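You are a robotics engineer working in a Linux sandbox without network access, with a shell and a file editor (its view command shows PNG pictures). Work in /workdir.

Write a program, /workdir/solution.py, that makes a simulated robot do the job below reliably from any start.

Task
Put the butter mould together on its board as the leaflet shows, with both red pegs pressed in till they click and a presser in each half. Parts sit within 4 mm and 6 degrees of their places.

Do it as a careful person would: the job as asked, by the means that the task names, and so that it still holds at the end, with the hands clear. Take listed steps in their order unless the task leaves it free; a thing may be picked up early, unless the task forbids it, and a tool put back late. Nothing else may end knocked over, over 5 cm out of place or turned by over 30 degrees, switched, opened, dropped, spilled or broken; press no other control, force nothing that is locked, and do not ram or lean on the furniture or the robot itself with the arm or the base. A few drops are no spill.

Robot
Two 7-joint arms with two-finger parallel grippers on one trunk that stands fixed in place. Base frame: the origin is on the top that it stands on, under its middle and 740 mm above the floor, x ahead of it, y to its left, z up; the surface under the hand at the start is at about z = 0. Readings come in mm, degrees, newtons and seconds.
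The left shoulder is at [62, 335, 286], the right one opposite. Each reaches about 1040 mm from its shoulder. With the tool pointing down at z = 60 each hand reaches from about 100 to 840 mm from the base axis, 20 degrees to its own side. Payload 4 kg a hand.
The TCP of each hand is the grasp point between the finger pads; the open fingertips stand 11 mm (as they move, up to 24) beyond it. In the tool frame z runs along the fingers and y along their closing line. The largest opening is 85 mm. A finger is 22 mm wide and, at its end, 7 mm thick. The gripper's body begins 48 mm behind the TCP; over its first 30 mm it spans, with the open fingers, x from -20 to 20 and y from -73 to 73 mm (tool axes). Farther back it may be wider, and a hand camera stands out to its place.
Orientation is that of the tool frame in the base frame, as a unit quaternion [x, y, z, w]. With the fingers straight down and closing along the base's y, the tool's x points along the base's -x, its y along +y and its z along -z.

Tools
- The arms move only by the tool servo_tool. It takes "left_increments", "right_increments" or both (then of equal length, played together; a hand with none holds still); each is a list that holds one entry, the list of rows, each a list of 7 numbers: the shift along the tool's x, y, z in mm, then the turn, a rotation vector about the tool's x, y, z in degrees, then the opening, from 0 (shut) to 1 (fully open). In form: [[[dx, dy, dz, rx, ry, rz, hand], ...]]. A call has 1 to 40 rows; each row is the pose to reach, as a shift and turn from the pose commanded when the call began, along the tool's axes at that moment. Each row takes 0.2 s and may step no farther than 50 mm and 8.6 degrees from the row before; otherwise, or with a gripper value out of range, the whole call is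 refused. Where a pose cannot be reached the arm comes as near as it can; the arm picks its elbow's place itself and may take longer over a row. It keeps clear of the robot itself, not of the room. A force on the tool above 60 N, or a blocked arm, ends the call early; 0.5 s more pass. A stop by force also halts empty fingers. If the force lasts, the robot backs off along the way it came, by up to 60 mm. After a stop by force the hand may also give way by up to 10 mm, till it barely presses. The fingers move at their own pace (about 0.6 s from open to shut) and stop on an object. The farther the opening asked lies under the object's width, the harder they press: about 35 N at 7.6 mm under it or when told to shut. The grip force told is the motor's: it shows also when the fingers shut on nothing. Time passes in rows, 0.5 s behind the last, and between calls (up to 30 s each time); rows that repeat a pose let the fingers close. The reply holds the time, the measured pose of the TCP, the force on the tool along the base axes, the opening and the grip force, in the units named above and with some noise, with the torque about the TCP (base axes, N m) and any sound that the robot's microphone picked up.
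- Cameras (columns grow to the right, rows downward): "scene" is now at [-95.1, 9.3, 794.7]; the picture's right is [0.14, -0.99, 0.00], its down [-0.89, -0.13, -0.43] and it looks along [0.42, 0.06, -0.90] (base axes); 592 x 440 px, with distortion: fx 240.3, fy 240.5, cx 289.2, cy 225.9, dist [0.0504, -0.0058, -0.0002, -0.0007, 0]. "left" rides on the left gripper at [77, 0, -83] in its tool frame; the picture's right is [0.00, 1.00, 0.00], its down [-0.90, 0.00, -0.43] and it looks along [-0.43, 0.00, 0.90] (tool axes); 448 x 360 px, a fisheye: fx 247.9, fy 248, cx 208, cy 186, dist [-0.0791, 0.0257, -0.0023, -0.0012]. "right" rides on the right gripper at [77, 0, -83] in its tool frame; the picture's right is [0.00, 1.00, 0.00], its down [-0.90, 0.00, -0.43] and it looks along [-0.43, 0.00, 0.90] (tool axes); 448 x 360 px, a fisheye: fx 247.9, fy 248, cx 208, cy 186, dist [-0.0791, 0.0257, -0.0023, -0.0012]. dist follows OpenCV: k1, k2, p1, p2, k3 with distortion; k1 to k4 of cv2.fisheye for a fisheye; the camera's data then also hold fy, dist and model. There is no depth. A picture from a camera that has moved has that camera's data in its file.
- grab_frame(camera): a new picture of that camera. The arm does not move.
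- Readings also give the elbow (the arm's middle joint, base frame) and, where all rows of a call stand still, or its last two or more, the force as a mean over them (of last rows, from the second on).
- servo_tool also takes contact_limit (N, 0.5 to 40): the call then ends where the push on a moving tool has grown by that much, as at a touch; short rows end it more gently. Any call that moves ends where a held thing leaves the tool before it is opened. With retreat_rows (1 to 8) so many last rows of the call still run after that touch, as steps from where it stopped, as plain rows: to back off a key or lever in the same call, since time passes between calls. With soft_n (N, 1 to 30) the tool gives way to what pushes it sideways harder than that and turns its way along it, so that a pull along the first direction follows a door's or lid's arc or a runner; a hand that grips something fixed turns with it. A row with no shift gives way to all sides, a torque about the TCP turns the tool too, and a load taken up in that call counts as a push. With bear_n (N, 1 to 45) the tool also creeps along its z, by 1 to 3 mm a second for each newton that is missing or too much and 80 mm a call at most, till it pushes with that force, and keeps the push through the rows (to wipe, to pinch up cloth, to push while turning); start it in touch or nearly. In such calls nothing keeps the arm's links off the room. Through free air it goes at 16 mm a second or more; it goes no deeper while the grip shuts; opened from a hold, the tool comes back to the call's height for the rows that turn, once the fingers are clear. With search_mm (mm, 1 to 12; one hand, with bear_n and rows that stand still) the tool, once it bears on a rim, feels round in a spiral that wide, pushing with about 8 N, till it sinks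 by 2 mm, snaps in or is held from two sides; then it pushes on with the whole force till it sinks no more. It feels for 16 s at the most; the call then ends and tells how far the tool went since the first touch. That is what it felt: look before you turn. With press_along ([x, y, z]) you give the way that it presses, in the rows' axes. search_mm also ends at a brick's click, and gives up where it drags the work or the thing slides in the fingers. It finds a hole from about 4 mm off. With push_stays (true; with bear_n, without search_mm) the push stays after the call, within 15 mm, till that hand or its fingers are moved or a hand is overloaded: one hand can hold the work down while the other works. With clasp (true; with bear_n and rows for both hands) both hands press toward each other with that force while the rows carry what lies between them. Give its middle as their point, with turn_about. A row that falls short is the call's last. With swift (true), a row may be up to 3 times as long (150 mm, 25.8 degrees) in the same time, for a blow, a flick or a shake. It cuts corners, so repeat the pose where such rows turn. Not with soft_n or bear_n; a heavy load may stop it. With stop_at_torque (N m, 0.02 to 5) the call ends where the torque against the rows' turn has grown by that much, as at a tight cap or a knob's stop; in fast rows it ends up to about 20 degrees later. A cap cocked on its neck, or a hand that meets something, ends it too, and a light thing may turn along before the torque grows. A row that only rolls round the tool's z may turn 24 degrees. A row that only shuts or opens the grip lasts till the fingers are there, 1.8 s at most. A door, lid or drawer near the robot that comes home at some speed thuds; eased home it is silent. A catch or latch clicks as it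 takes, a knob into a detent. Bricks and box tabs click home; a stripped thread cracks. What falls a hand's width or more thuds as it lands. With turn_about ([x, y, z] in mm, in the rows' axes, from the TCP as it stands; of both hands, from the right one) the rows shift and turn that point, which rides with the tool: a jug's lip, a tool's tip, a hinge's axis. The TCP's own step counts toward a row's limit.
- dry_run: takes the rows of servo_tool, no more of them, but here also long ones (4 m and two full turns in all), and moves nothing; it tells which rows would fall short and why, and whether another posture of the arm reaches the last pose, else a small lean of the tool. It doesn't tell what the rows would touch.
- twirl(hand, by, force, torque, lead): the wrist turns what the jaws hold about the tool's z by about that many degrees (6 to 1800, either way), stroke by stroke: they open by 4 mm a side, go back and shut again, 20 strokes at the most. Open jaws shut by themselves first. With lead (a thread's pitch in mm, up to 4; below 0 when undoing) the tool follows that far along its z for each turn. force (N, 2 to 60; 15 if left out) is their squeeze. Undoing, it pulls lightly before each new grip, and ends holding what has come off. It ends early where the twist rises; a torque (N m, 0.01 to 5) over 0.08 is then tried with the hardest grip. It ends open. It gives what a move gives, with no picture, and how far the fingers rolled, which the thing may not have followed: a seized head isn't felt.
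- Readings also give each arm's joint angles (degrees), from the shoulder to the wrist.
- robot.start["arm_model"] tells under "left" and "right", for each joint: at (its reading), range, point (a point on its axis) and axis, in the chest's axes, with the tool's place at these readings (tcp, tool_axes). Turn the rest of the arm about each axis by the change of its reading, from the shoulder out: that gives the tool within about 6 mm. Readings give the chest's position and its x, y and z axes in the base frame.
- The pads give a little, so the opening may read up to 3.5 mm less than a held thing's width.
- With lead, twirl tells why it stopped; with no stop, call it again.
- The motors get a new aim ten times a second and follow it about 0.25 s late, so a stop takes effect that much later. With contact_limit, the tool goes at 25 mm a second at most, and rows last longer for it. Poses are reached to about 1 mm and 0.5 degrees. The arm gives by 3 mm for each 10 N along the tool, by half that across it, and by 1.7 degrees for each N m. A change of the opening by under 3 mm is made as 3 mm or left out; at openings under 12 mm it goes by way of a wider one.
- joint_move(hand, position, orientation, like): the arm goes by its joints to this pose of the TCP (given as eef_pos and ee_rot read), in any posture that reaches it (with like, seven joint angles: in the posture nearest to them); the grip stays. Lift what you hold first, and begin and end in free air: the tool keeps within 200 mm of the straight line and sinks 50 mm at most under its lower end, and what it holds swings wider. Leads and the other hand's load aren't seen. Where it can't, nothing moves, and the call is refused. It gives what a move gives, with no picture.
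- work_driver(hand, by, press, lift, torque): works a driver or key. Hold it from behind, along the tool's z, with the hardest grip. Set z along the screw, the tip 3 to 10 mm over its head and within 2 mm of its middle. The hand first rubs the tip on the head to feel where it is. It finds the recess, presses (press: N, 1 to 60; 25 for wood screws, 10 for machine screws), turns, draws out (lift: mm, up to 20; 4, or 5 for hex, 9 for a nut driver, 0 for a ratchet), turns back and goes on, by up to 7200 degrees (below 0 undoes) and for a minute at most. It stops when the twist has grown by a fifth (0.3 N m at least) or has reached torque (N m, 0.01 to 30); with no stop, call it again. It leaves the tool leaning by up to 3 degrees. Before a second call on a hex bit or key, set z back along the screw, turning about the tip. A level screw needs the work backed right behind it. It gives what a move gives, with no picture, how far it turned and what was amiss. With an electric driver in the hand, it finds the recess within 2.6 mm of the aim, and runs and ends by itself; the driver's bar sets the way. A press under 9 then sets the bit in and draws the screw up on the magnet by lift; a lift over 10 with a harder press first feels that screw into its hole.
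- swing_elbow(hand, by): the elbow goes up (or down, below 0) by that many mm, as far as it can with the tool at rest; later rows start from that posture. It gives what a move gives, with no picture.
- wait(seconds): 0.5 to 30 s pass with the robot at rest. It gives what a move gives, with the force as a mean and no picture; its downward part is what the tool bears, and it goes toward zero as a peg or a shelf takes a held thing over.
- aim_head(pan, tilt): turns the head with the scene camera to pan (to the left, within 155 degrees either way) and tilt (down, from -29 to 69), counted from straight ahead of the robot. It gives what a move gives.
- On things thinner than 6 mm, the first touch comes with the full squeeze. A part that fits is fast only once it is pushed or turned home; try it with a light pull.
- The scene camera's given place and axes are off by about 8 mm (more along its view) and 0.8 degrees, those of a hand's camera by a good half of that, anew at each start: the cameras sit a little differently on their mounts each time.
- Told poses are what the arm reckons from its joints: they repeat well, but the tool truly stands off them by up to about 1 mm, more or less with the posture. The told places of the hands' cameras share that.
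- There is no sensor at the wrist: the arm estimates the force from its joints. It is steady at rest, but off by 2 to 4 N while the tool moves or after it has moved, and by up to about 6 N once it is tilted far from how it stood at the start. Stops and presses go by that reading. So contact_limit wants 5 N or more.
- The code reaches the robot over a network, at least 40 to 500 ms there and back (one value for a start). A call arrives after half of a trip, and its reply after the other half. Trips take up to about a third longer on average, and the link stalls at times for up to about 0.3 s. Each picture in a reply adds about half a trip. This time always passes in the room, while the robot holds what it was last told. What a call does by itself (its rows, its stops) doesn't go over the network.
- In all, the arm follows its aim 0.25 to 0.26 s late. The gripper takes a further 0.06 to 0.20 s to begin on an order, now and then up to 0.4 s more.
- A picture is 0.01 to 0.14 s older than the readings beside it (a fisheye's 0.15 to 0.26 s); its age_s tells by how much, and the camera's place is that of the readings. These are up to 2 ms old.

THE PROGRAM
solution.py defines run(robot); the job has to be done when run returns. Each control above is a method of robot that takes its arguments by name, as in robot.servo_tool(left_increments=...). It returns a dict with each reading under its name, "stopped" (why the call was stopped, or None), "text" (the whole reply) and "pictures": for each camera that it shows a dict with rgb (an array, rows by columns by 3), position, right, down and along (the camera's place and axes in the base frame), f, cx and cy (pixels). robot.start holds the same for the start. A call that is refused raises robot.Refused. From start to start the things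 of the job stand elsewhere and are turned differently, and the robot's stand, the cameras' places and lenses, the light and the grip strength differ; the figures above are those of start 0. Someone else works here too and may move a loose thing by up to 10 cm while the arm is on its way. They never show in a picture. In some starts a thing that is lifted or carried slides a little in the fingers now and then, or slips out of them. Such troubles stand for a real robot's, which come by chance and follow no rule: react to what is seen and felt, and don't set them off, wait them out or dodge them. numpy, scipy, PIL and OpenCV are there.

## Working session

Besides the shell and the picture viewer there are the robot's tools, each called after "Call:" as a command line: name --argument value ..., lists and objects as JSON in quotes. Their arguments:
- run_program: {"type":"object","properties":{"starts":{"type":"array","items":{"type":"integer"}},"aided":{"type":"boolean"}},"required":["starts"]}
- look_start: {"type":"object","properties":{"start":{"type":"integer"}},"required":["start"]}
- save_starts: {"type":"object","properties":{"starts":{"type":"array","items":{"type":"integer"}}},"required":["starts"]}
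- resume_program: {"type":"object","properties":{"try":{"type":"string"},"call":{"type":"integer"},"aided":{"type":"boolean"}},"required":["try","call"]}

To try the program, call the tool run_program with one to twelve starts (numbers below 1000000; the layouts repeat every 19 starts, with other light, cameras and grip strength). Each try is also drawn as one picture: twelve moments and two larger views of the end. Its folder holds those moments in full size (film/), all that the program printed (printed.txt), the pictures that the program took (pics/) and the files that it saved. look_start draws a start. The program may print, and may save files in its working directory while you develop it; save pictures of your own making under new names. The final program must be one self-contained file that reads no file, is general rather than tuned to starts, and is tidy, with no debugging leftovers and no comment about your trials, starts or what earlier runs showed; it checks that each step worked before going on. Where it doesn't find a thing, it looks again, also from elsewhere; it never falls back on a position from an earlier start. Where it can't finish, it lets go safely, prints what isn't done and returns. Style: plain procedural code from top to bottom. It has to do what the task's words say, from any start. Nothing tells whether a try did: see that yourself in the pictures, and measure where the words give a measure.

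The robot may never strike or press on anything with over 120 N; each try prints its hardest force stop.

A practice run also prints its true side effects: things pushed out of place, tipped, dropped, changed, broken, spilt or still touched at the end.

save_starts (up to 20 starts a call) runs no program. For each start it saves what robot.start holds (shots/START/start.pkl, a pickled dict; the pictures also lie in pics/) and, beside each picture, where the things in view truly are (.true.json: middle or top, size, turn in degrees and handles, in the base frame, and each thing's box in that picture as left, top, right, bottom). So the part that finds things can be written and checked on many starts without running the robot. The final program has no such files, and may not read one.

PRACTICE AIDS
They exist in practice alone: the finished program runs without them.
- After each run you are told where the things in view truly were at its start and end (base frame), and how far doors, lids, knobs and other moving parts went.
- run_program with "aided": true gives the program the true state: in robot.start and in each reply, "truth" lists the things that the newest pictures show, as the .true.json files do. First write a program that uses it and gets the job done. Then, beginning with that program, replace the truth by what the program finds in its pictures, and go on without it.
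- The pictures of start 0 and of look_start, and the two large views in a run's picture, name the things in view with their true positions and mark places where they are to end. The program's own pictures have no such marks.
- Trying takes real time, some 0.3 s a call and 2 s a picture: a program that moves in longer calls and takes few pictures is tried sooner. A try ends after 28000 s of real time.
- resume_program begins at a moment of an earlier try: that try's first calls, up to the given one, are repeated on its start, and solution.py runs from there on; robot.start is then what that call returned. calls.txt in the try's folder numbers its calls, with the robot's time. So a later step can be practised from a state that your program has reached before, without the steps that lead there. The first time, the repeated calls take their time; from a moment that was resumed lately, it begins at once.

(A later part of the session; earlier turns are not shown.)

```bash
cd /workdir && cat src/g_survey.py src/h_plan.py
```

```text
# ---------------------------------------------------------------- keeping track of the things
# A thing is a dict with its kind and pose; one that sits in the mould also has its place on the board.

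COUNTS = {"board": 1, "plate": 1, "side": 2, "end": 2, "divider": 1, "peg": 2, "presser": 2,
          "rack": 1, "block": 1, "crock": 2}
PARTS = ("board", "plate", "side", "end", "divider", "peg", "presser")
ROUND = ("peg", "crock")
RACKED = {"side": 8.0, "divider": 8.0, "peg": 6.0}  # how high their feet stand in the rack and the peg block
# The turns (rotation vectors) after which a part lies still on a level.
RESTS = {"plate": [(0, 0, 0), (0, 0, 0), (90, 0, 0)], "side": [(0, 0, 0), (90, 0, 0), (90, 0, 0), (180, 0, 0)],
         "end": [(0, 0, 0), (90, 0, 0), (90, 0, 0), (180, 0, 0), (0, 90, 0)], "peg": [(86, 0, 0), (86, 0, 0), (0, 0, 0)],
         "divider": [(0, 0, 0), (90, 0, 0), (90, 0, 0), (180, 0, 0)], "presser": [(0, 0, 0), (104, 0, 0), (0, 108, 0)]}
CONFIRMED = {"peg": 0.5, "crock": 0.3, "rack": 0.55, "presser": 0.73}
# Slacks for fit_pose: for the board, for a thing whose height and tilt are known, and for one that has fallen.
LEVEL, STANDING, FALLEN = np.array([(20, 20, 1, 0.1, 0.1, 20), (20, 20, 1.5, 0.7, 0.7, 20), (10, 10, 6, 10, 10, 10)])


def view_of(job, camera, picture):
    balls, hiders = [MAST[MAST[:, 2] < 700]], []
    for hand in HANDS:
        links = arm_balls(job, hand, job["joints"][hand])[0]
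        balls += [column_balls(job["arms"][hand]), links[:10] if hand == camera else links + (0, 0, 0, 8)]
    told = told_pose(picture)
    if camera in HANDS:
        told = job["tool"][camera] @ job["camera"][camera]
        hiders.append((gripper_outline(job["width"][camera]), job["tool"][camera] @ turn(Y, 90)))
    return make_view(picture, told, job["mount"].get(camera, np.zeros(6)), np.vstack(balls), hiders)


def look(job, hand):
    view = view_of(job, hand, note(job, job["robot"].grab_frame(camera=hand))["pictures"][hand])
    return add_clues(view, bare_wood(view, job["table"], job["wood"].get(hand))[1])


def find_room(job):
    """Finds the table, the wall behind it and the leaflet before anything moves."""
    robot, pictures = job["robot"], job["robot"].start["pictures"]
    for pan, tilt in ((0, 62), (25, 55), (-25, 55), (None, None)):
        views = {camera: view_of(job, camera, picture) for camera, picture in pictures.items()}
        table = job["table"] = find_table(views["scene"])
        leaflet, quality = find_leaflet([add_clues(view, bare_wood(view, table)[1]) for view in views.values()], table)
        if quality > 0.3:
            break
        if pan is None:
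            raise RuntimeError("the leaflet wasn't found, so it isn't safe to move")
        robot.aim_head(pan=pan, tilt=tilt)
        pictures = {camera: robot.grab_frame(camera=camera)["pictures"][camera] for camera in HANDS + ("scene",)}
    back, side = TABLE / 2 - 8
    job["room"] = [(leaflet, (-223, -12, -8), (223, 178, 308)), (table[0], (back - 30, -3000, -500), (2000, 3000, 2000)),
                   (table[0], (back - 130, side, -500), (2000, 3000, 2000)),
                   (table[0], (back - 130, -3000, -500), (2000, -side, 2000))]


def measure_leaflet(job, views):
    """Where close views confirm the leaflet's edges, the hands may come nearer to it."""
    leaflet, quality = fit_pose(alone("leaflet"), job["room"][0][0], views, solids(job), np.array([20, 20, 0.3, 0.1, 0.1, 3]),
                                reaches=(10, 7, 4, 3, 2, 1.5))
    if quality > 0.5:
        job["room"][0] = (leaflet, (-215, -3, -8), (215, 178, 305))


def new_job(robot):
    job = dict(robot=robot, arms={hand: arm_at_zero(robot.start, hand) for hand in HANDS}, tool={}, joints={}, width={},
               force={}, clicks=0, things=[], doubted=[], opening=dict.fromkeys(HANDS, OPEN), held=dict.fromkeys(HANDS),
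               mount={}, wood={})
    note(job, robot.start)
    job["aim"] = dict(job["tool"])
    job["camera"] = {hand: inv(job["tool"][hand]) @ told_pose(robot.start["pictures"][hand]) for hand in HANDS}
    return job


def of_kind(job, kind):
    return [thing for thing in job["things"] if thing["kind"] == kind]


def forget(job, thing):
    job["things"] = [t for t in job["things"] if t is not thing]


def missing(job, kind):
    held = [thing for thing in job["held"].values() if thing and thing["kind"] == kind]
    return COUNTS[kind] - len(of_kind(job, kind)) - len(held)


def alone(kind):
    return [(SHAPES[kind], np.eye(4))]


def overlaps(form, T, others):
    """Whether a good part of the shape at T lies within one of the other solids, or of one of them in it."""
    share = lambda a, A, b, B: (box_clearance(np.pad(apply(A, a["body"]), ((0, 0), (0, 1)))[:, None],
                                              [(B, low, high) for low, high in b["hulls"]]) < 0).mean()
    return any(max(share(form, T, *solid), share(*solid, form, T)) > 0.2 for solid in others
               if not (T[2, 2] > 0.97 and "red" in (form["wood"], solid[0]["wood"]) and form["wood"] != solid[0]["wood"]))


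def judge(kind, pieces, T, views, others, depths, slack=STANDING, favour=0.0):
    """Fits pieces near T. Gives their pose, and by how much it passes for a thing of that kind (below 0: not)."""
    form = SHAPES[kind]
    T, quality = fit_pose(pieces, T, views, others, slack * (1, 1, 1, 1, 1, kind not in ROUND or T[2, 2] < 0.9))
    colour = colour_score(form["wood"], posed(T[None], form["body"]), views, depths)[0]
    if (colour < 0.35 and not pieces[1:]) or overlaps(form, T, others):
        return T, -1.0
    return T, quality + favour - CONFIRMED.get(kind, 0.66)


def likely_poses(kind, cells, views, depths, count):
    span = 1 if kind in ROUND else 180
    return [T for z in {RACKED.get(kind, 0.0), RACKED.get(kind, 0.0) * (kind == "peg")}
            for T in search_level(SHAPES[kind], flat(0, 0, z), span, cells, views, depths, count)]


def find_missing(job, views, kinds):
    """Adds the things that the views show and that aren't known yet, the surest first."""
    cells = cells_in(job["table"], 5.0)
    for _ in range(3):
        known, found = solids(job), []
        depths = [depth_image(view, known) for view in views]
        for kind in [kind for kind in kinds if missing(job, kind)]:
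            found += [(kind, *judge(kind, alone(kind), T, views, known, depths))
                      for T in likely_poses(kind, cells, views, depths, 3 + missing(job, kind))]
        for kind, T, margin in sorted(found, key=lambda candidate: -candidate[2]):
            if margin > 0 and missing(job, kind) and not overlaps(SHAPES[kind], T, solids(job)):
                job["things"].append(dict(kind=kind, pose=T))
        if len(job["things"]) == len(known):
            return


def visit_station(job, hands, cells, interest):
    """Takes pictures from over the spot where most is to be seen. Gives the hand, and the views."""
    spots = [(hand, bearing, radius) for hand in hands for bearing in range(-60, 121, 15) for radius in (270, 380, 490)]
    gain = lambda spot: interest @ np.exp(-(np.linalg.norm(cells - station(job, *spot, 0, 0)[:3, 3], axis=1) / 300) ** 4)
    for hand, bearing, radius in sorted(spots, key=gain, reverse=True):
        stops = [(radius, 280, -90), (radius + 50, 175, 0), (radius, 280, 90)][::2 if hand in job["wood"] else 1]
        tools = [station(job, hand, bearing, *stop) for stop in stops]
        balls, now = riding_balls(job, hand), job["joints"][hand]
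        goals = [best_posture(job, hand, T, balls) for T in tools]
        if any(goal is None for goal in goals):
            continue
        order = 1 if abs(goals[0][6] - now[6]) < abs(goals[-1][6] - now[6]) else -1
        if route(job, hand, now, goals[::order][0], balls) is not None:
            views = []
            for T, goal in list(zip(tools, goals))[::order]:
                travel(job, hand, T, goal, OPEN)
                views.append(look(job, hand))
            return hand, views
    raise RuntimeError("there is no clear place to look from")


def tour(job, focus, spread):
    """Looks from one spot after another, first near the focus. Yields the latest views once both cameras are calibrated."""
    cells = cells_in(job["table"], 40.0)
    cells = cells[cells[:, 0] > -60]
    interest = 0.03 + np.exp(-(np.linalg.norm((cells - focus)[:, :2], axis=1) / spread) ** 2)
    views = {hand: [] for hand in HANDS}
    for _ in range(10):
        free = [hand for hand in HANDS if not job["held"][hand]]
        hand, new = visit_station(job, [hand for hand in free if hand not in job["wood"]] or free, cells, interest)
        views[hand] += new
        for view in new:
            interest = interest * (1 - 0.5 * np.minimum(sighted(view, depth_image(view, []), cells)[1], 1.4))
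        if hand not in job["wood"] and len(views[hand]) > len(new):
            job["mount"][hand], agreeing = find_mount(views[hand], job["table"])
            if agreeing > (300 if len(views[hand]) < 8 else 60):
                job["wood"][hand] = np.median([bare_wood(view, job["table"])[1] for view in views[hand]], axis=0)
        if len(job["wood"]) == len(HANDS):
            yield views["left"][-6:] + views["right"][-6:]


def survey(job):
    """Looks over the table till all the parts are known."""
    for views in tour(job, apply(job["table"][0], (-30, 0, 0)), 600):
        find_missing(job, views, PARTS + ("block", "crock"))
        if not any(missing(job, kind) for kind in PARTS):
            find_missing(job, views, ("rack",))
            return measure_leaflet(job, views)
    raise RuntimeError("not found: " + ", ".join(kind for kind in PARTS if missing(job, kind)))


def group_of(job, thing):
    """A thing with those that go where it goes, and their shapes and poses in its frame."""
    riders = [t for t in job["things"] if "place" in t] if thing["kind"] == "board" else []
    return [thing] + riders, alone(thing["kind"]) + [(SHAPES[t["kind"]], t["place"]) for t in riders]


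def rider_at(job, kind, place):
    return next((t for t in of_kind(job, kind) if "place" in t and np.hypot(*(t["place"] - place)[:2, 3]) < 5), None)


def is_seated(job, thing, seat, views):
    """Whether the views show a part in its seat, or not clearly off it."""
    wanted, others = of_kind(job, "board")[0]["pose"] @ seat, solids(job, [thing])
    slack = np.array([3, 3, 3, 2, 2, 3 * (thing["kind"] != "peg")])
    (_, seated), (T, free) = [fit_pose(alone(thing["kind"]), wanted, views, others, share * slack) for share in (0.1, 1)]
    distance, angle = gap(T, wanted)
    return seated > max(0.45, free - 0.1) or (free > 0.5 and distance < 4 and angle < 3.5)


def relocate(job, thing, views, cells=None):
    """Fits a thing anew where it was, or else nearby or over the cells. False if the views don't show it."""
    (group, pieces), kind, old = group_of(job, thing), thing["kind"], thing["pose"]
    old, slack = (flat(*old[:2, 3], 0, yaw_of(old)), LEVEL) if kind == "board" else (old, STANDING)
    others = solids(job, group)
    depths = [depth_image(view, others) for view in views]
    T, margin = judge(kind, pieces, old, views, others, depths, slack)
    fits = [(T, margin + 0.12 * (max(np.divide(gap(T, old), (5, 3))) < 1))]
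    if fits[0][1] < 0.1 and old[2, 2] > 0.99:
        cells = cells_in((flat(*old[:2, 3]), (-130, -130), (130, 130)), 4.0) if cells is None else cells
        fits += [judge(kind, pieces, T @ S, views, others, depths, slack) for T in likely_poses(kind, cells, views, depths, 4)
                 for S in (symmetries(kind) if group[1:] else [np.eye(4)])]
    T, margin = max(fits, key=lambda fit: fit[1])
    if margin < 0:
        return False
    thing["pose"] = T if group[1:] else min((T @ S for S in symmetries(kind)), key=lambda T: gap(T, old)[1])
    for rider in group[1:]:
        rider["pose"] = thing["pose"] @ rider["place"]
    return True


def seats_of(job, kind):
    return [place for k, places in STEPS if k == kind for place in places if not rider_at(job, kind, place)]


def find_fallen(job, kind, views, cells, least):
    """Looks for a part upright, in its seats and anyhow over the cells. It is added if it passes by the
    least margin, and two views show it."""
    form, others, board = SHAPES[kind], solids(job), of_kind(job, "board")[0]["pose"]
    depths = [depth_image(view, others) for view in views]
    twin = turn(Z, 90) if kind == "presser" else pose(form["middle"]) @ turn(X, 180) @ pose(-form["middle"])
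    poses = search_fallen(form, RESTS[kind], cells, views, others, 8)
    poses += [T @ twin for T in poses[:4]]
    poses += [shifted(board @ seat, rise * Z) for seat in seats_of(job, kind) for rise in range(0, 45, 7)]
    fits = [judge(kind, alone(kind), T, views, others, depths, FALLEN) for T in poses]
    fits += [judge(kind, alone(kind), T, views, others, depths, favour=0.03) for T in likely_poses(kind, cells, views, depths, 3)]
    for T, margin in sorted(fits, key=lambda fit: -fit[1]):
        if margin > least and sum(fit_pose(alone(kind), T, [view], others, np.full(6, 0.3))[1] > 0.5 for view in views) > 1:
            job["things"].append(dict(kind=kind, pose=T @ twin if kind == "plate" and T[2, 2] < 0 else T))
            adopt(job, job["things"][-1], views)
            return True
    return False


def adopt(job, thing, views):
    """A part that is found in a seat belongs to the mould; a peg may still stand over its seat."""
    board, kind = of_kind(job, "board")[0]["pose"], thing["kind"]
    for place in seats_of(job, kind):
        seat = min((place @ S for S in symmetries(kind)), key=lambda seat: gap(board @ seat, thing["pose"])[1])
        seat = shifted(seat, np.clip((thing["pose"] - board @ seat)[2, 3], 0, 50) * Z * (kind == "peg"))
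        if gap(board @ seat, thing["pose"])[0] < 5 and is_seated(job, thing, seat, views):
            thing.update(place=seat, pose=board @ seat, locked=kind != "peg")


def cells_near(job, point, radius):
    cells = cells_in(job["table"], 5.0)
    return cells[np.linalg.norm((cells - point)[:, :2], axis=1) < radius]


def check_around(job, point, views):
    """Fits the things near a point anew, and looks for the parts that have been knocked out of their places."""
    for thing in [t for t in job["things"] if np.linalg.norm((t["pose"][:3, 3] - point)[:2]) < 200]:
        there = is_seated(job, thing, thing["place"], views) if "place" in thing else relocate(job, thing, views)
        if not there and thing["kind"] in PARTS[1:]:
            forget(job, thing)
            if not find_fallen(job, thing["kind"], views, cells_near(job, thing["pose"][:3, 3], 150), 0.05):
                job["things"].append(thing)


def look_again(job, thing):
    """Looks for a thing from over its last place, and else on the whole table."""
    point, kind = thing["pose"][:3, 3], thing["kind"]
    if kind != "board":
        forget(job, thing)
    for count, views in enumerate(tour(job, point, 120)):
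        cells = cells_near(job, point, 250 * max(count, 1))
        if count == 1 and kind != "board":
            check_around(job, point, views)
        if relocate(job, thing, views, cells) if kind == "board" else count and find_fallen(job, kind, views, cells, 0.03 - 0.03 * min(count, 4)):
            return
    raise RuntimeError(f"the {kind} was not found")


def symmetries(kind):
    return [turn(Z, angle) for angle in range(0, 360, 30 if kind == "peg" else 180)]


# ---------------------------------------------------------------- choosing the grip
# A grip is a dict with the tool's pose in the part's frame, the width between the fingers and a cost.

# To set a part in: its width, the lowest that the fingertips go, where along it they may be, and the
# directions in which they may close (0 is across the part).
GRIPS = {"plate": (51.0, 2.5, (0,), (0, 180)), "side": (12.0, 26.0, (-18, 18), (0, 180)),
         "end": (22.0, 29.0, (0,), (0, 180)), "divider": (10.0, 17.0, (0,), (0, 180)),
         "peg": (18.0, 70.5, (0,), range(0, 360, 30)), "presser": (24.0, 47.0, (0,), range(0, 360, 45))}
# To pick it up however it lies: a point between the pads, their closing line (None on a round piece) and the width.
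PINCHES = {
    "plate": [((x, 0, 7.5), Y, 51) for x in (-45, -25, 0, 25, 45)]
    + [((x, y, 7.5), Z, 15) for x in (-48, 48) for y in (-13, 13)],
    "side": [((x, 0, 28), Z, 56) for x in (-50, -35, -20, 20, 35, 50)]
    + [((x, 0, z), Y, 12) for x in (-50, -22, 22, 50) for z in (12, 44)] + [((x, 0, 15), Y, 12) for x in (-88, 88)],
    "end": [((x, 0, 28), Z, 56) for x in (-46, 46)] + [((x, 0, z), Y, 22) for x in (-45, 45) for z in (12, 44)]
    + [((0, 0, 12), Y, 22)],
    "divider": [((x, 0, 20.5), Z, 41) for x in (-46, 46)] + [((x, 0, z), Y, 10) for x in (-45, 45) for z in (10, 30)]
    + [((0, 0, 10), Y, 10)],
    "peg": [((0, 0, z), None, 8) for z in (10, 25, 40)] + [((0, 0, 77), None, 18)],
    "presser": [((0, y, 6), X, 57) for y in (-13, 0, 13)] + [((x, 0, 6), Y, 50) for x in (-16, 0, 16)]
    + [((x, y, 6), Z, 12) for x, y in ((-21, 0), (21, 0), (0, -19), (0, 19))] + [((0, 0, 56), None, 24)],
}
LEANS = (0, 14, -14, 27, -27, 38, -38)
SPARE = 12.0  # how much wider than a part the fingers open


def grip_at(tips, closing, up, lean, width, cost=0.0):
    """The grip whose fingers come down as far as the point tips, leaning about their closing line."""
    height = 12 * np.cos(np.radians(lean)) + 11 * np.sin(np.radians(abs(lean)))
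    frame = pose(tips + height * up, np.column_stack([np.cross(closing, up), closing, up]))
    return dict(pose=frame @ DOWN @ turn(Y, lean) @ pose((0, 0, 12 - finger_reach(width))), width=width,
                cost=cost + 0.7 * abs(lean))


def seating_grips(kind):
    width, tips, places, spins = GRIPS[kind]
    return [grip_at(x * X + tips * Z, turn(Z, spin)[:3, 1], Z, lean, width) for lean in LEANS for x in places for spin in spins]


def pressing_grips():
    """The shut fingertips, or their lower edge, on a peg's head."""
    return [dict(pose=flat(0, 0, SHAPES["peg"]["high"][2], spin) @ DOWN @ turn(Y, lean)
                 @ pose((9 * np.sign(lean), 0, -finger_reach(0))), width=0.0, cost=1.5 * abs(lean))
            for lean in LEANS for spin in range(0, 360, 30)]


def way_up(tool):
    """The shift for each mm of rise that doesn't move the fingers along their closing line."""
    up = Z - tool[:3, 1] * tool[2, 1]
    return up / max(up[2], 0.01)


def pinches(job, thing):
    """The grips that come from above to a thing as it lies, each as deep as there is room."""
    T, form, found = thing["pose"], SHAPES[thing["kind"]], []
    for point, line, width in PINCHES[thing["kind"]]:
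        line = unit(np.cross(Z, T[2, :3] + 1e-6 * X)) if line is None else line
        up = unit(T[2, :3] - line * (line @ T[2, :3]))
        for closing, lean in [(way * line, lean) for way in (-1, 1) for lean in LEANS if abs(line @ T[2, :3]) < 0.8]:
            for depth in (12, 9, 6.5, 4.5, 3, 2):
                grip = grip_at(point - depth * up, closing, up, lean, width, 17 - depth + 30 * abs(line @ T[2, :3]))
                tools, balls = [T @ shifted(grip["pose"], rise * up) for rise in (0, 12, 25, 45)], hand_balls(width + SPARE)
                if box_clearance(posed_balls(balls, tools), [(T, *hull) for hull in form["hulls"]]).min() > 1 \
                        and tool_clearance(job, tools[0], np.vstack([balls, hand_balls(width)]), [thing])[0] > 1.5:
                    found.append(grip)
                    break
    return found


def access(job, hand, kind, T, grip, skip=(), least=1.5):
    """How the hand comes down to hold a part that is at T: a dict with the cost, the pose over it
    and the postures there and at the part. None if it can't."""
    arm, tool, width = job["arms"][hand], T @ grip["pose"], grip["width"]
    joints, cost = postures(arm, tool) if tool[2, 2] < -0.55 else ([], [])
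    if not len(joints):
        return None
    load, balls = part_balls(kind, inv(grip["pose"])), np.vstack([hand_balls(width), hand_balls(width + SPARE)])
    rise = SAFE_HEIGHT + 5 - lowest(posed_balls(np.vstack([load, balls]), tool))[0]
    tools = np.array([shifted(tool, height * way_up(tool)) for height in (0, 10, 25, 50, 80, rise)])
    clear = tool_clearance(job, tools, balls, skip)
    if clear.min() < least or min(clear[-1], tool_clearance(job, tools[-1], load, skip)[0]) < 4:
        return None
    above, reached = follow(arm, joints, tools[-1], 8)
    room = np.minimum(link_clearance(job, hand, joints), link_clearance(job, hand, above))
    cost = cost + 2 * np.maximum(12 - joint_room(arm, above), 0) + np.maximum(40 - np.minimum(joints, above)[:, 3], 0)
    cost = np.where(reached & (room > 10) & (joint_room(arm, above) > 3), cost + 2 * max(9 - clear.min(), 0), np.inf)
    best = cost.argmin()
    return dict(cost=cost[best], over=tools[-1], above=above[best], below=joints[best]) if cost[best] < np.inf else None


def delivery(job, hand, kind, targets, grip, skip=()):
    """The access to the target that is easiest to come to with this grip, with that target; its cost is infinite without one."""
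    best, now = dict(cost=np.inf), job["joints"][hand][6] if job["held"][hand] else 0.0
    for T in targets if (targets[0] @ grip["pose"])[2, 2] < -0.7 else []:
        way = access(job, hand, kind, T, grip, skip, -4.0 if job["held"][hand] else 1.5)
        if way:
            best = min(best, dict(way, target=T, cost=way["cost"] + 0.02 * abs(way["above"][6] - now)), key=cost_of)
    return best


def cost_of(option):
    return option["cost"]


def best_plan(job, thing, grips, onward=lambda hand, grip: 0.0):
    """The access to a thing, with its hand and grip, that costs least, counting what it costs to go on from there."""
    best = dict(cost=np.inf)
    for grip in sorted(grips, key=cost_of):
        for hand in HANDS:
            way = grip["cost"] + 4 < best["cost"] and access(job, hand, thing["kind"], thing["pose"], grip, [thing])
            if way and grip["cost"] + way["cost"] + 1 < best["cost"]:
                best = min(best, dict(way, thing=thing, hand=hand, grip=grip,
                                      cost=grip["cost"] + way["cost"] + onward(hand, grip)), key=cost_of)
    return best


def direct_plan(job, thing, targets):
    return best_plan(job, thing, seating_grips(thing["kind"]),
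                     lambda hand, grip: delivery(job, hand, thing["kind"], targets, grip, [thing])["cost"])


def takers(job, hand, kind, targets, skip=()):
    """The grips with which this hand may take a part over, at a high cost if it then can't bring it to a target."""
    return [dict(grip, cost=grip["cost"] + min(delivery(job, hand, kind, targets, grip, skip)["cost"], ROUNDABOUT))
            for grip in seating_grips(kind)]


def beside(grip, others):
    """Those of the other grips that leave room for a hand with this one, the best first."""
    swept = lambda grip: posed_balls(hand_balls(grip["width"] + SPARE),
                                     [grip["pose"] @ pose(-back * Z) for back in (0, 30)]).reshape(1, -1, 4)
    rooms = [ball_clearance(swept(second), swept(grip)[0])[0] for second in others]
    return sorted([dict(second, cost=second["cost"] + 4 * max(25 - room, 0)) for second, room in zip(others, rooms)
                   if room > 5], key=cost_of)


ROUNDABOUT = 200.0


def fallen_plan(job, thing, targets):
    """A plan that picks a thing up anyhow, so that it can be brought to a target or else given to the other hand."""
    kind = thing["kind"]
    seconds = {hand: takers(job, other(hand), kind, targets, [thing]) for hand in HANDS}
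    return best_plan(job, thing, seating_grips(kind) + pinches(job, thing), lambda hand, grip: min(
        [delivery(job, hand, kind, targets, grip, [thing])["cost"]] + [50 + second["cost"] for second in beside(grip, seconds[hand])]))


def meeting(job, grips):
    """Where a part can be held so that each hand has its grip on it. Gives the part's pose, and each
    arm's postures there and drawn back; None without such a place."""
    tools = [grips[hand]["pose"] for hand in HANDS]
    wrists, middle = [apply(T, -250 * Z) for T in tools], (tools[0] + tools[1])[:3, 3] / 2
    across = unit(wrists[0] - wrists[1])
    ahead = unit(np.cross(across, (wrists[0] + wrists[1]) / 2 - middle + (0.1, 0.2, 0.3)))
    frame = pose(middle, np.column_stack([ahead, across, np.cross(ahead, across)]))
    board = of_kind(job, "board")[0]["pose"][:2, 3]
    spots = [(x, y, z, yaw, pitch) for x in (250, 330, 410, 490) for y in (-160, -80, 0, 80, 160) for z in (190, 240, 300, 380)
             for yaw in (0, -30, 30) for pitch in (0, -30, -60, -90, 30, 90, 180)]
    spots.sort(key=lambda s: s[2] + 0.3 * abs(s[0] - 370) + 0.3 * abs(s[1]) + abs(s[3]) + 0.7 * abs(s[4])
               + max(200 - np.hypot(*(board - s[:2])), 0))
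    for x, y, z, yaw, pitch in spots[:900]:
        T, goals = flat(x, y, z, yaw) @ turn(Y, pitch) @ inv(frame), {}
        for hand in HANDS:
            tool, balls = T @ grips[hand]["pose"], riding_balls(job, hand)
            there = best_posture(job, hand, tool, balls) if lowest(posed_balls(balls, tool))[0] > SAFE_HEIGHT - 10 else None
            if there is not None:
                back, reached = follow(job["arms"][hand], there, tool @ pose(-DRAWN_BACK * Z), 8)
                if reached[0] and joint_room(job["arms"][hand], np.vstack([there, back])).min() > 8 \
                        and best_posture(job, hand, tool @ pose(-DRAWN_BACK * Z), hand_balls(OPEN)) is not None:
                    goals[hand] = there, back[0]
            if hand not in goals:
                break
        else:
            left, right = [arm_balls(job, hand, goals[hand][0]) for hand in HANDS]
            if min(ball_clearance(left[:, :10], right[0]), ball_clearance(right[:, :10], left[0])) > 30:
                return T, goals
    return None


DRAWN_BACK = 75.0


def free_spots(job, kind):
    """Clear places on the table, those nearest to the middle first."""
    cells = cells_in(job["table"], 30.0)
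    balls = np.column_stack([cells + 10 * Z, np.full(len(cells), SHAPES[kind]["radius"] + 15)])[:, None]
    boxes = job["room"] + [(T, form["low"], form["high"]) for form, T in solids(job)]
    fixed = np.vstack([MAST] + [column_balls(arm) for arm in job["arms"].values()])
    cells = cells[(box_clearance(balls, boxes) > 0) & (ball_clearance(balls, fixed) > 20) & inside(job["table"], cells, 130)]
    return cells[np.argsort(np.linalg.norm(cells - (300, 0, 0), axis=1))][:90:3]
```

```bash
cd /workdir && cat src/e_arms.py src/f_motion.py
```

```text
# ---------------------------------------------------------------- kinematics

def arm_at_zero(start, hand):
    """The arm's joint points, axes and tool pose in the base frame with all joints at zero."""
    chest, model = pose(start["chest position"], np.array(start["chest axes"], float).T), start["arm_model"][hand]
    points, axes = apply(chest, model["point"]), unit(np.array(model["axis"], float) @ chest[:3, :3].T)
    tool = chest @ pose(model["tcp"], Rotation.from_matrix(np.array(model["tool_axes"], float).T).as_matrix())
    for j in range(7):
        back = pose(points[j]) @ turn(axes[j], -model["at"][j]) @ pose(-points[j])
        points[j + 1:], axes[j + 1:], tool = apply(back, points[j + 1:]), axes[j + 1:] @ back[:3, :3].T, back @ tool
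    return dict(points=np.vstack([points, tool[:3, 3]]), axes=axes, rotation=tool[:3, :3],
                limits=np.array(model["range"], float), shoulder=np.r_[points[0, :2], points[1, 2]])


def forward(arm, joints):
    """For rows of joint angles: the joints' points with the TCP, their axes, and the tool's poses."""
    joints = np.radians(np.atleast_2d(joints))
    R = np.tile(np.eye(3), (len(joints), 1, 1))
    points, axes = np.tile(arm["points"], (len(joints), 1, 1)), np.empty((len(joints), 7, 3))
    for j in range(7):
        axes[:, j] = R @ arm["axes"][j]
        R = R @ Rotation.from_rotvec(joints[:, j, None] * arm["axes"][j]).as_matrix()
        points[:, j + 1] = points[:, j] + R @ (arm["points"][j + 1] - arm["points"][j])
    tools = np.tile(np.eye(4), (len(joints), 1, 1))
    tools[:, :3, :3], tools[:, :3, 3] = R @ arm["rotation"], points[:, 7]
    return points, axes, tools


def joint_room(arm, joints):
    return np.minimum(joints - arm["limits"][:, 0], arm["limits"][:, 1] - joints).min(-1)


def follow(arm, joints, T, rounds=5):
    """The joint angles nearest to these that put the tool at T, and whether they do."""
    joints = np.array(np.atleast_2d(joints), float)
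    for k in range(rounds + 1):
        points, axes, tools = forward(arm, joints)
        spin = Rotation.from_matrix(T[:3, :3] @ tools[:, :3, :3].transpose(0, 2, 1)).as_rotvec()
        miss = np.hstack([T[:3, 3] - points[:, 7], 200 * spin])
        if k < rounds:
            J = np.concatenate([np.cross(axes, points[:, 7:] - points[:, :7]), 200 * axes], 2)
            step = J @ np.linalg.solve(J.transpose(0, 2, 1) @ J + 25 * np.eye(6), miss[..., None])
            joints += np.degrees(np.clip(step[..., 0], -0.3, 0.3))
    return joints, np.linalg.norm(miss, axis=1) < 1


def postures(arm, T):
    """Joint angles with the elbow up that put the tool at T, with their costs."""
    heights = arm["points"][:, 2]
    upper, fore = heights[3] - heights[1], heights[5] - heights[3]
    to_wrist = T[:3, 3] - T[:3, 2] * (heights[7] - heights[5]) - arm["shoulder"]
    span, way = np.linalg.norm(to_wrist), unit(to_wrist)
    bend = (span ** 2 - upper ** 2 - fore ** 2) / (2 * upper * fore)
    if not -0.83 < bend < 0.97:
        return np.zeros((0, 7)), np.zeros(0)
    swivel, up = np.radians([0, -12, 12, -25, 25, -40, 40])[:, None], unit(Z - way * way[2])
    along = (span ** 2 + upper ** 2 - fore ** 2) / (2 * span)
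    elbow = way * along + np.sqrt(upper ** 2 - along ** 2) * (np.cos(swivel) * up + np.sin(swivel) * np.cross(way, up))
    hinge = unit(np.cross(elbow, to_wrist))
    links = [np.stack([np.cross(hinge, z), hinge, z], 2) for z in (unit(elbow), unit(to_wrist - elbow))]
    shoulder, wrist = euler_zyz(links[0]), euler_zyz(links[1].transpose(0, 2, 1) @ T[:3, :3] @ arm["rotation"].T)
    backward = np.abs(shoulder[:, 2]) > 90
    shoulder[backward] = shoulder[backward] * (1, -1, 1) + (180, 0, 180)
    joints = np.column_stack([shoulder, np.full(len(wrist), np.degrees(np.arccos(bend))), wrist])
    joints, reached = follow(arm, joints * np.sign(arm["axes"].sum(1)), T, 3)
    joints = (joints + 180) % 360 - 180
    room = joint_room(arm, joints)
    cost = 0.3 * np.degrees(np.abs(swivel[:, 0])) + 0.05 * np.abs(joints[:, 4]) + 2 * np.maximum(12 - room, 0)
    keep = reached & (room > 3) & (np.abs(joints[:, 4]) < 100)
    return joints[keep], cost[keep]


def euler_zyz(R):
    """Turns about z, y and z that make up each rotation."""
    first, last = np.arctan2(R[:, 1, 2], R[:, 0, 2]), np.arctan2(R[:, 2, 1], -R[:, 2, 0])
    return np.degrees(np.column_stack([first, np.arccos(np.clip(R[:, 2, 2], -1, 1)), last]))


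# ---------------------------------------------------------------- clearance
# The moving parts of the robot are balls (x, y, z, radius); what they must miss are posed boxes.

def hand_balls(width):
    tip, y = finger_reach(width), width / 2
    finger = [(x, y + 3.5, tip - 3.5, 3.6) for x in (-7.5, 0, 7.5)]
    finger += [(x, y + 6.5, tip - back, 6.8) for x in (-4.5, 4.5) for back in (13, 22, 31, 40)]
    finger += [(x, y + out, tip - back, 9) for x in (-6, 6) for out, back in ((8, 50), (24, 52))]
    finger += [(x, out, z, 13) for x in (-7, 7) for out, z in ((40 + 0.55 * y, tip - 72), (55 + 0.2 * y, tip - 92))]
    body = [(0, 0, -68, 22), (0, 18, -70, 22), (0, -18, -70, 22), (-44, 0, -96, 20), (-44, 0, -112, 20),
            (82, 0, -100, 25), (55, 0, -115, 15), (55, 28, -155, 31), (55, -28, -155, 31),
            (0, 0, -115, 42), (0, 0, -160, 42), (0, 0, -205, 42), (0, 0, -250, 45), (0, 0, -300, 52)]
    return np.array(finger + [(x, -y, z, r) for x, y, z, r in finger] + body, float)


def part_balls(kind, T):
    """Small balls that outline a part at a pose."""
    points = SHAPES[kind]["points"]
    points = points[::len(points) // 70 + 1]
    return np.column_stack([apply(T, points), np.full(len(points), 2.0)])


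def posed_balls(balls, tools):
    """Balls that ride with the tool, at each of its poses: (pose, ball, 4)."""
    tools = np.reshape(tools, (-1, 4, 4))
    centres = np.einsum("nij,mj->nmi", tools[:, :3, :3], balls[:, :3]) + tools[:, None, :3, 3]
    return np.concatenate([centres, np.broadcast_to(balls[:, 3:], centres.shape[:2] + (1,))], 2)


def lowest(balls):
    return (balls[..., 2] - balls[..., 3]).min(1)


def link_balls(points):
    """Balls along the upper arm and the forearm, from rows of joint points."""
    shares = np.linspace(0.2, 1, 5)[:, None]
    centres = np.concatenate([points[:, None, a] + shares * (points[:, None, b] - points[:, None, a])
                              for a, b in ((1, 3), (3, 5))], 1)
    return np.concatenate([centres, np.full(centres.shape[:2] + (1,), 52.0)], 2)


def box_clearance(balls, boxes):
    """For each row of balls the least distance to the boxes (pose, low, high); below 0 inside one."""
    least = np.full(len(balls), 300.0)
    for T, low, high in boxes:
        beyond = np.abs(apply(inv(T), balls[..., :3]) - (np.add(low, high)) / 2) - np.subtract(high, low) / 2
        distance = np.linalg.norm(np.maximum(beyond, 0), axis=-1) + np.minimum(beyond.max(-1), 0)
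        least = np.minimum(least, (distance - balls[..., 3]).min(1))
    return least


def ball_clearance(balls, others):
    apart = np.linalg.norm(balls[:, :, None, :3] - others[:, :3], axis=-1)
    return (apart - balls[:, :, None, 3] - others[:, 3]).min((1, 2))


def solids(job, skip=()):
    """The shapes and poses of the known things that stand on the table or in the mould."""
    return [(SHAPES[thing["kind"]], thing["pose"]) for thing in job["things"] if not any(thing is t for t in skip)]


def column_balls(arm):
    x, y, z = arm["shoulder"]
    return np.array([(x, y, h, 49) for h in range(15, 230, 30)] + [(x, y, z, 66)], float)


MAST = np.array([(0, 0, 20, 50), (-45, 0, 80, 30), (0, 0, 80, 30), (45, 0, 80, 30), (-95, 0, 795, 80)]
                + [(-0.176 * z, 0, z, 30) for z in range(110, 800, 35)], float)


def arm_balls(job, hand, joints):
    points, _, tools = forward(job["arms"][hand], joints)
    return np.concatenate([link_balls(points), posed_balls(hand_balls(85.0), tools)], 1)


def tool_clearance(job, tools, balls, skip=()):
    """How far the balls that ride with the tool stay from everything but the arms' moving links."""
    balls = posed_balls(balls, tools)
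    things = [(T, low, high) for form, T in solids(job, skip) for low, high in form["hulls"]]
    fixed = np.vstack([MAST] + [column_balls(arm) for arm in job["arms"].values()])
    return np.min([lowest(balls), box_clearance(balls, things),
                   box_clearance(balls, job["room"]), ball_clearance(balls, fixed) - 10], axis=0)


def link_clearance(job, hand, joints):
    balls = link_balls(forward(job["arms"][hand], joints)[0])
    fixed = np.vstack([MAST, column_balls(job["arms"][other(hand)])])
    return np.minimum(box_clearance(balls, job["room"]) - 5, ball_clearance(balls, fixed) - 10)


def other(hand):
    return HANDS[hand == "left"]


def shifted(T, shift):
    return pose(shift) @ T


def spaced(keys):
    """Joint angles from key to key in steps of a few degrees."""
    path = [keys[0]]
    for a, b in zip(keys, keys[1:]):
        count = int((np.abs(b - a) / (2.5, 2.5, 2.5, 3, 5, 4, 6)).max()) + 1
        path += list(np.linspace(a, b, count + 1)[1:])


def leg(job, hand, start, goal, balls, partner):
    """A clear path of joint angles: direct, else by way of higher and folded postures. None without one."""
    arm = job["arms"][hand]
    ends = forward(arm, [start, goal])[2]
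    for height, radius in ((0, 900), (40, 900), (120, 560), (150, 400), (170, 270), (330, 200)):
        keys = [start]
        for joints, T in zip((start, goal), ends):
            out = (T[:3, 3] - arm["shoulder"]) * (1, 1, 0)
            inward = unit(out) * min(radius - np.linalg.norm(out), 0)
            rise = max(height + ends[:, 2, 3].max() * (radius > 600) + 190 * (radius < 600) - T[2, 3], 0) * (height > 0)
            keys.append(follow(arm, joints, shifted(T, inward + rise * Z), 8)[0][0])
        path = spaced(keys + [goal])
        points, _, tools = forward(arm, path)
        riding = posed_balls(balls, tools)
        low = lowest(riding)
        if joint_room(arm, path[1:]).min() < min(2, joint_room(arm, start)) or low.min() < min(SAFE_HEIGHT, low[0], low[-1]) - 8:
            continue
        clear = np.minimum(tool_clearance(job, tools, balls), link_clearance(job, hand, path))
        if partner is not None:
            clear = np.minimum(clear, ball_clearance(np.concatenate([riding, link_balls(points)], 1), partner) - 10)
        if clear.min() > min(10, clear[0] - 1, max(clear[-1] - 1, 0)):
            return path
    return None


# ---------------------------------------------------------------- moving

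DOWN = pose(rotation=np.diag([-1.0, 1.0, -1.0]))


def note(job, reply):
    """Keeps the readings of a reply."""
    for hand in HANDS:
        if hand + "_eef_pos" in reply:
            job["tool"][hand] = pose(reply[hand + "_eef_pos"], Rotation.from_quat(reply[hand + "_ee_rot"]).as_matrix())
            job["joints"][hand] = np.array(reply[hand + "_joint angles"], float)
            job["width"][hand] = float(reply[hand + "_width"])
            job["force"][hand] = np.array(reply[hand + "_ft_force"], float)
    job["clicks"] += bool(re.search("heard:.*(click|snap)", reply["text"]))
    return reply


def rows_through(start, poses, step):
    """The poses of the rows that lead through these poses, none farther than step from the last."""
    rows, last = [], start
    for k, T in enumerate(poses):
        if k + 1 < len(poses) and max(np.divide(gap(last, poses[k + 1]), (step, 7.5))) < 1:
            continue
        six = twist(inv(last) @ T)
        count = int(max(np.divide(gap(last, T), (step, 7.5)))) + 1
        rows += [last @ untwist(six * (j + 1) / count) for j in range(count)]
        last = T
    return rows


def increments(job, hand, rows):
    start = inv(job["aim"][hand])
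    return {hand + "_increments": [[[*map(float, twist(start @ T)), float(job["opening"][hand] / OPEN)] for T in rows]]}


def glide(job, hand, poses, opening=None, step=40.0, rest=1, **options):
    """Moves the tool through the poses. Gives why it was stopped, or None; unguarded, a stop is a fault."""
    if opening is not None:
        job["opening"][hand] = float(np.clip(opening, 0, OPEN))
    rows = rows_through(job["aim"][hand], poses, step)
    rows += rows[-1:] * rest
    while rows:
        count = next((k for k, T in enumerate(rows[:40]) if gap(job["aim"][hand], T)[1] > 150), 40)
        reply = note(job, job["robot"].servo_tool(**increments(job, hand, rows[:count]), **options))
        aim, rows = rows[:count][-1], rows[count:]
        off = twist(inv(aim) @ job["tool"][hand])
        astray = reply["stopped"] or np.linalg.norm(off[:3]) > 5 or np.linalg.norm(off[3:]) > 3
        job["aim"][hand] = aim @ untwist(off * (1.0 if astray else 0.0 if options else 0.35))
        if astray and not options:
            raise RuntimeError(f"the {hand} arm didn't get there ({reply['stopped'] or 'it fell short'})")
        if astray:
            return reply["stopped"] or "it fell short"
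    return None


def set_opening(job, hand, opening):
    glide(job, hand, [job["aim"][hand]], opening, rest=2)


def reachable(job, hand, poses):
    """Asks the robot whether the tool can pass through these poses from where it is."""
    return "short" not in job["robot"].dry_run(**increments(job, hand, poses))["text"]


def move_by_joints(job, hand, joints, T):
    reply = note(job, job["robot"].joint_move(
        hand=hand, position=T[:3, 3].tolist(), orientation=Rotation.from_matrix(T[:3, :3]).as_quat().tolist(),
        like=joints.tolist()))
    job["aim"][hand] = job["tool"][hand]
    if reply["stopped"]:
        raise RuntimeError(f"the {hand} arm was stopped ({reply['stopped']})")


def riding_balls(job, hand):
    """The hand's balls, with those of what it holds."""
    balls, held = hand_balls(job["width"][hand]), job["held"][hand]
    return np.vstack([balls, part_balls(held["kind"], held["in_hand"])]) if held else balls


def travel(job, hand, T, goal, opening=None, beyond=(), may_park=True):
    """Takes the tool to T in the posture goal along a clear path. The other arm first makes way,
    also for the postures that come beyond."""
    start, balls = job["joints"][hand], riding_balls(job, hand)
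    path = route(job, hand, start, goal, balls)
    if path is not None and may_park:
        make_way(job, other(hand), np.vstack([path, *beyond]))
    path = route(job, hand, start, goal, balls, arm_balls(job, other(hand), job["joints"][other(hand)])[0])
    if path is None:
        raise RuntimeError(f"no clear way for the {hand} arm")
    ahead = list(zip(path[1:], list(forward(job["arms"][hand], path)[2][1:-1]) + [T]))
    while ahead:
        count = next((k for k, (_, tool) in enumerate(ahead[:35]) if gap(job["aim"][hand], tool)[1] > 140), 35)
        tools = [tool for _, tool in ahead[:count]]
        if reachable(job, hand, tools):
            glide(job, hand, tools, opening, step=32.0 if job["held"][hand] else 45.0, rest=int(count >= len(ahead)))
        else:
            count = 10
            move_by_joints(job, hand, *ahead[:count][-1])
        ahead = ahead[count:]
    if np.abs(job["joints"][hand] - goal)[3:].max() > 25:
        move_by_joints(job, hand, goal, T)
    if opening not in (None, job["opening"][hand]):
        set_opening(job, hand, opening)


def station(job, hand, bearing, radius, height, roll):
    """A tool pose about the arm's shoulder, fingers down; bearing counts outward from straight ahead."""
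    x, y, _ = job["arms"][hand]["shoulder"]
    return flat(x, y, height, bearing * np.sign(y)) @ flat(radius, 0, 0, 180 + roll) @ DOWN


def best_posture(job, hand, T, balls):
    """The best clear posture with the tool at T, or None."""
    if tool_clearance(job, T, balls)[0] < 10:
        return None
    joints, cost = postures(job["arms"][hand], T)
    if len(joints):
        cost = np.where(link_clearance(job, hand, joints) > 10, cost, np.inf)
    return joints[cost.argmin()] if np.isfinite(cost).any() else None


def route(job, hand, start, goal, balls, partner=None):
    """A clear path of joint angles, if need be by way of a posture near the shoulder. None without one."""
    path = leg(job, hand, start, goal, balls, partner)
    stations = [station(job, hand, bearing, 230, 300, roll) for bearing in (0, -40, 40, -75, 80) for roll in (0, -90, 90)]
    for T in stations if path is None else []:
        between = best_posture(job, hand, T, balls)
        first = None if between is None else leg(job, hand, start, between, balls, partner)
        second = None if first is None else leg(job, hand, between, goal, balls, partner)
        if second is not None:
            return np.vstack([first, second[1:]])
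    return path


def make_way(job, hand, path):
    """Folds this arm away if it is near the joint path that the other arm is going to take."""
    swept = arm_balls(job, other(hand), path[::-1][::len(path) // 12 + 1])
    swept[:, 10:, 3] += 45.0 * bool(job["held"][other(hand)])
    room = lambda joints: min(ball_clearance(swept, arm_balls(job, hand, joints)[0]).min(), 110)
    now, balls, options = job["joints"][hand], riding_balls(job, hand), []
    if room(now) > 60:
        return
    for bearing in range(-75, 151, 25):
        for roll in (-90, 0, 90):
            T = station(job, hand, bearing, 240, 300, roll)
            joints = best_posture(job, hand, T, balls)
            if joints is not None and room(joints) > room(now):
                options.append((np.abs(joints - now)[[0, 6]] @ (0.1, 0.03) - room(joints), T, joints))
    partner = arm_balls(job, other(hand), job["joints"][other(hand)])[0]
    for _, T, joints in sorted(options, key=lambda option: option[0]):
        if leg(job, hand, now, joints, balls, partner) is not None:
            return travel(job, hand, T, joints, may_park=False)
```

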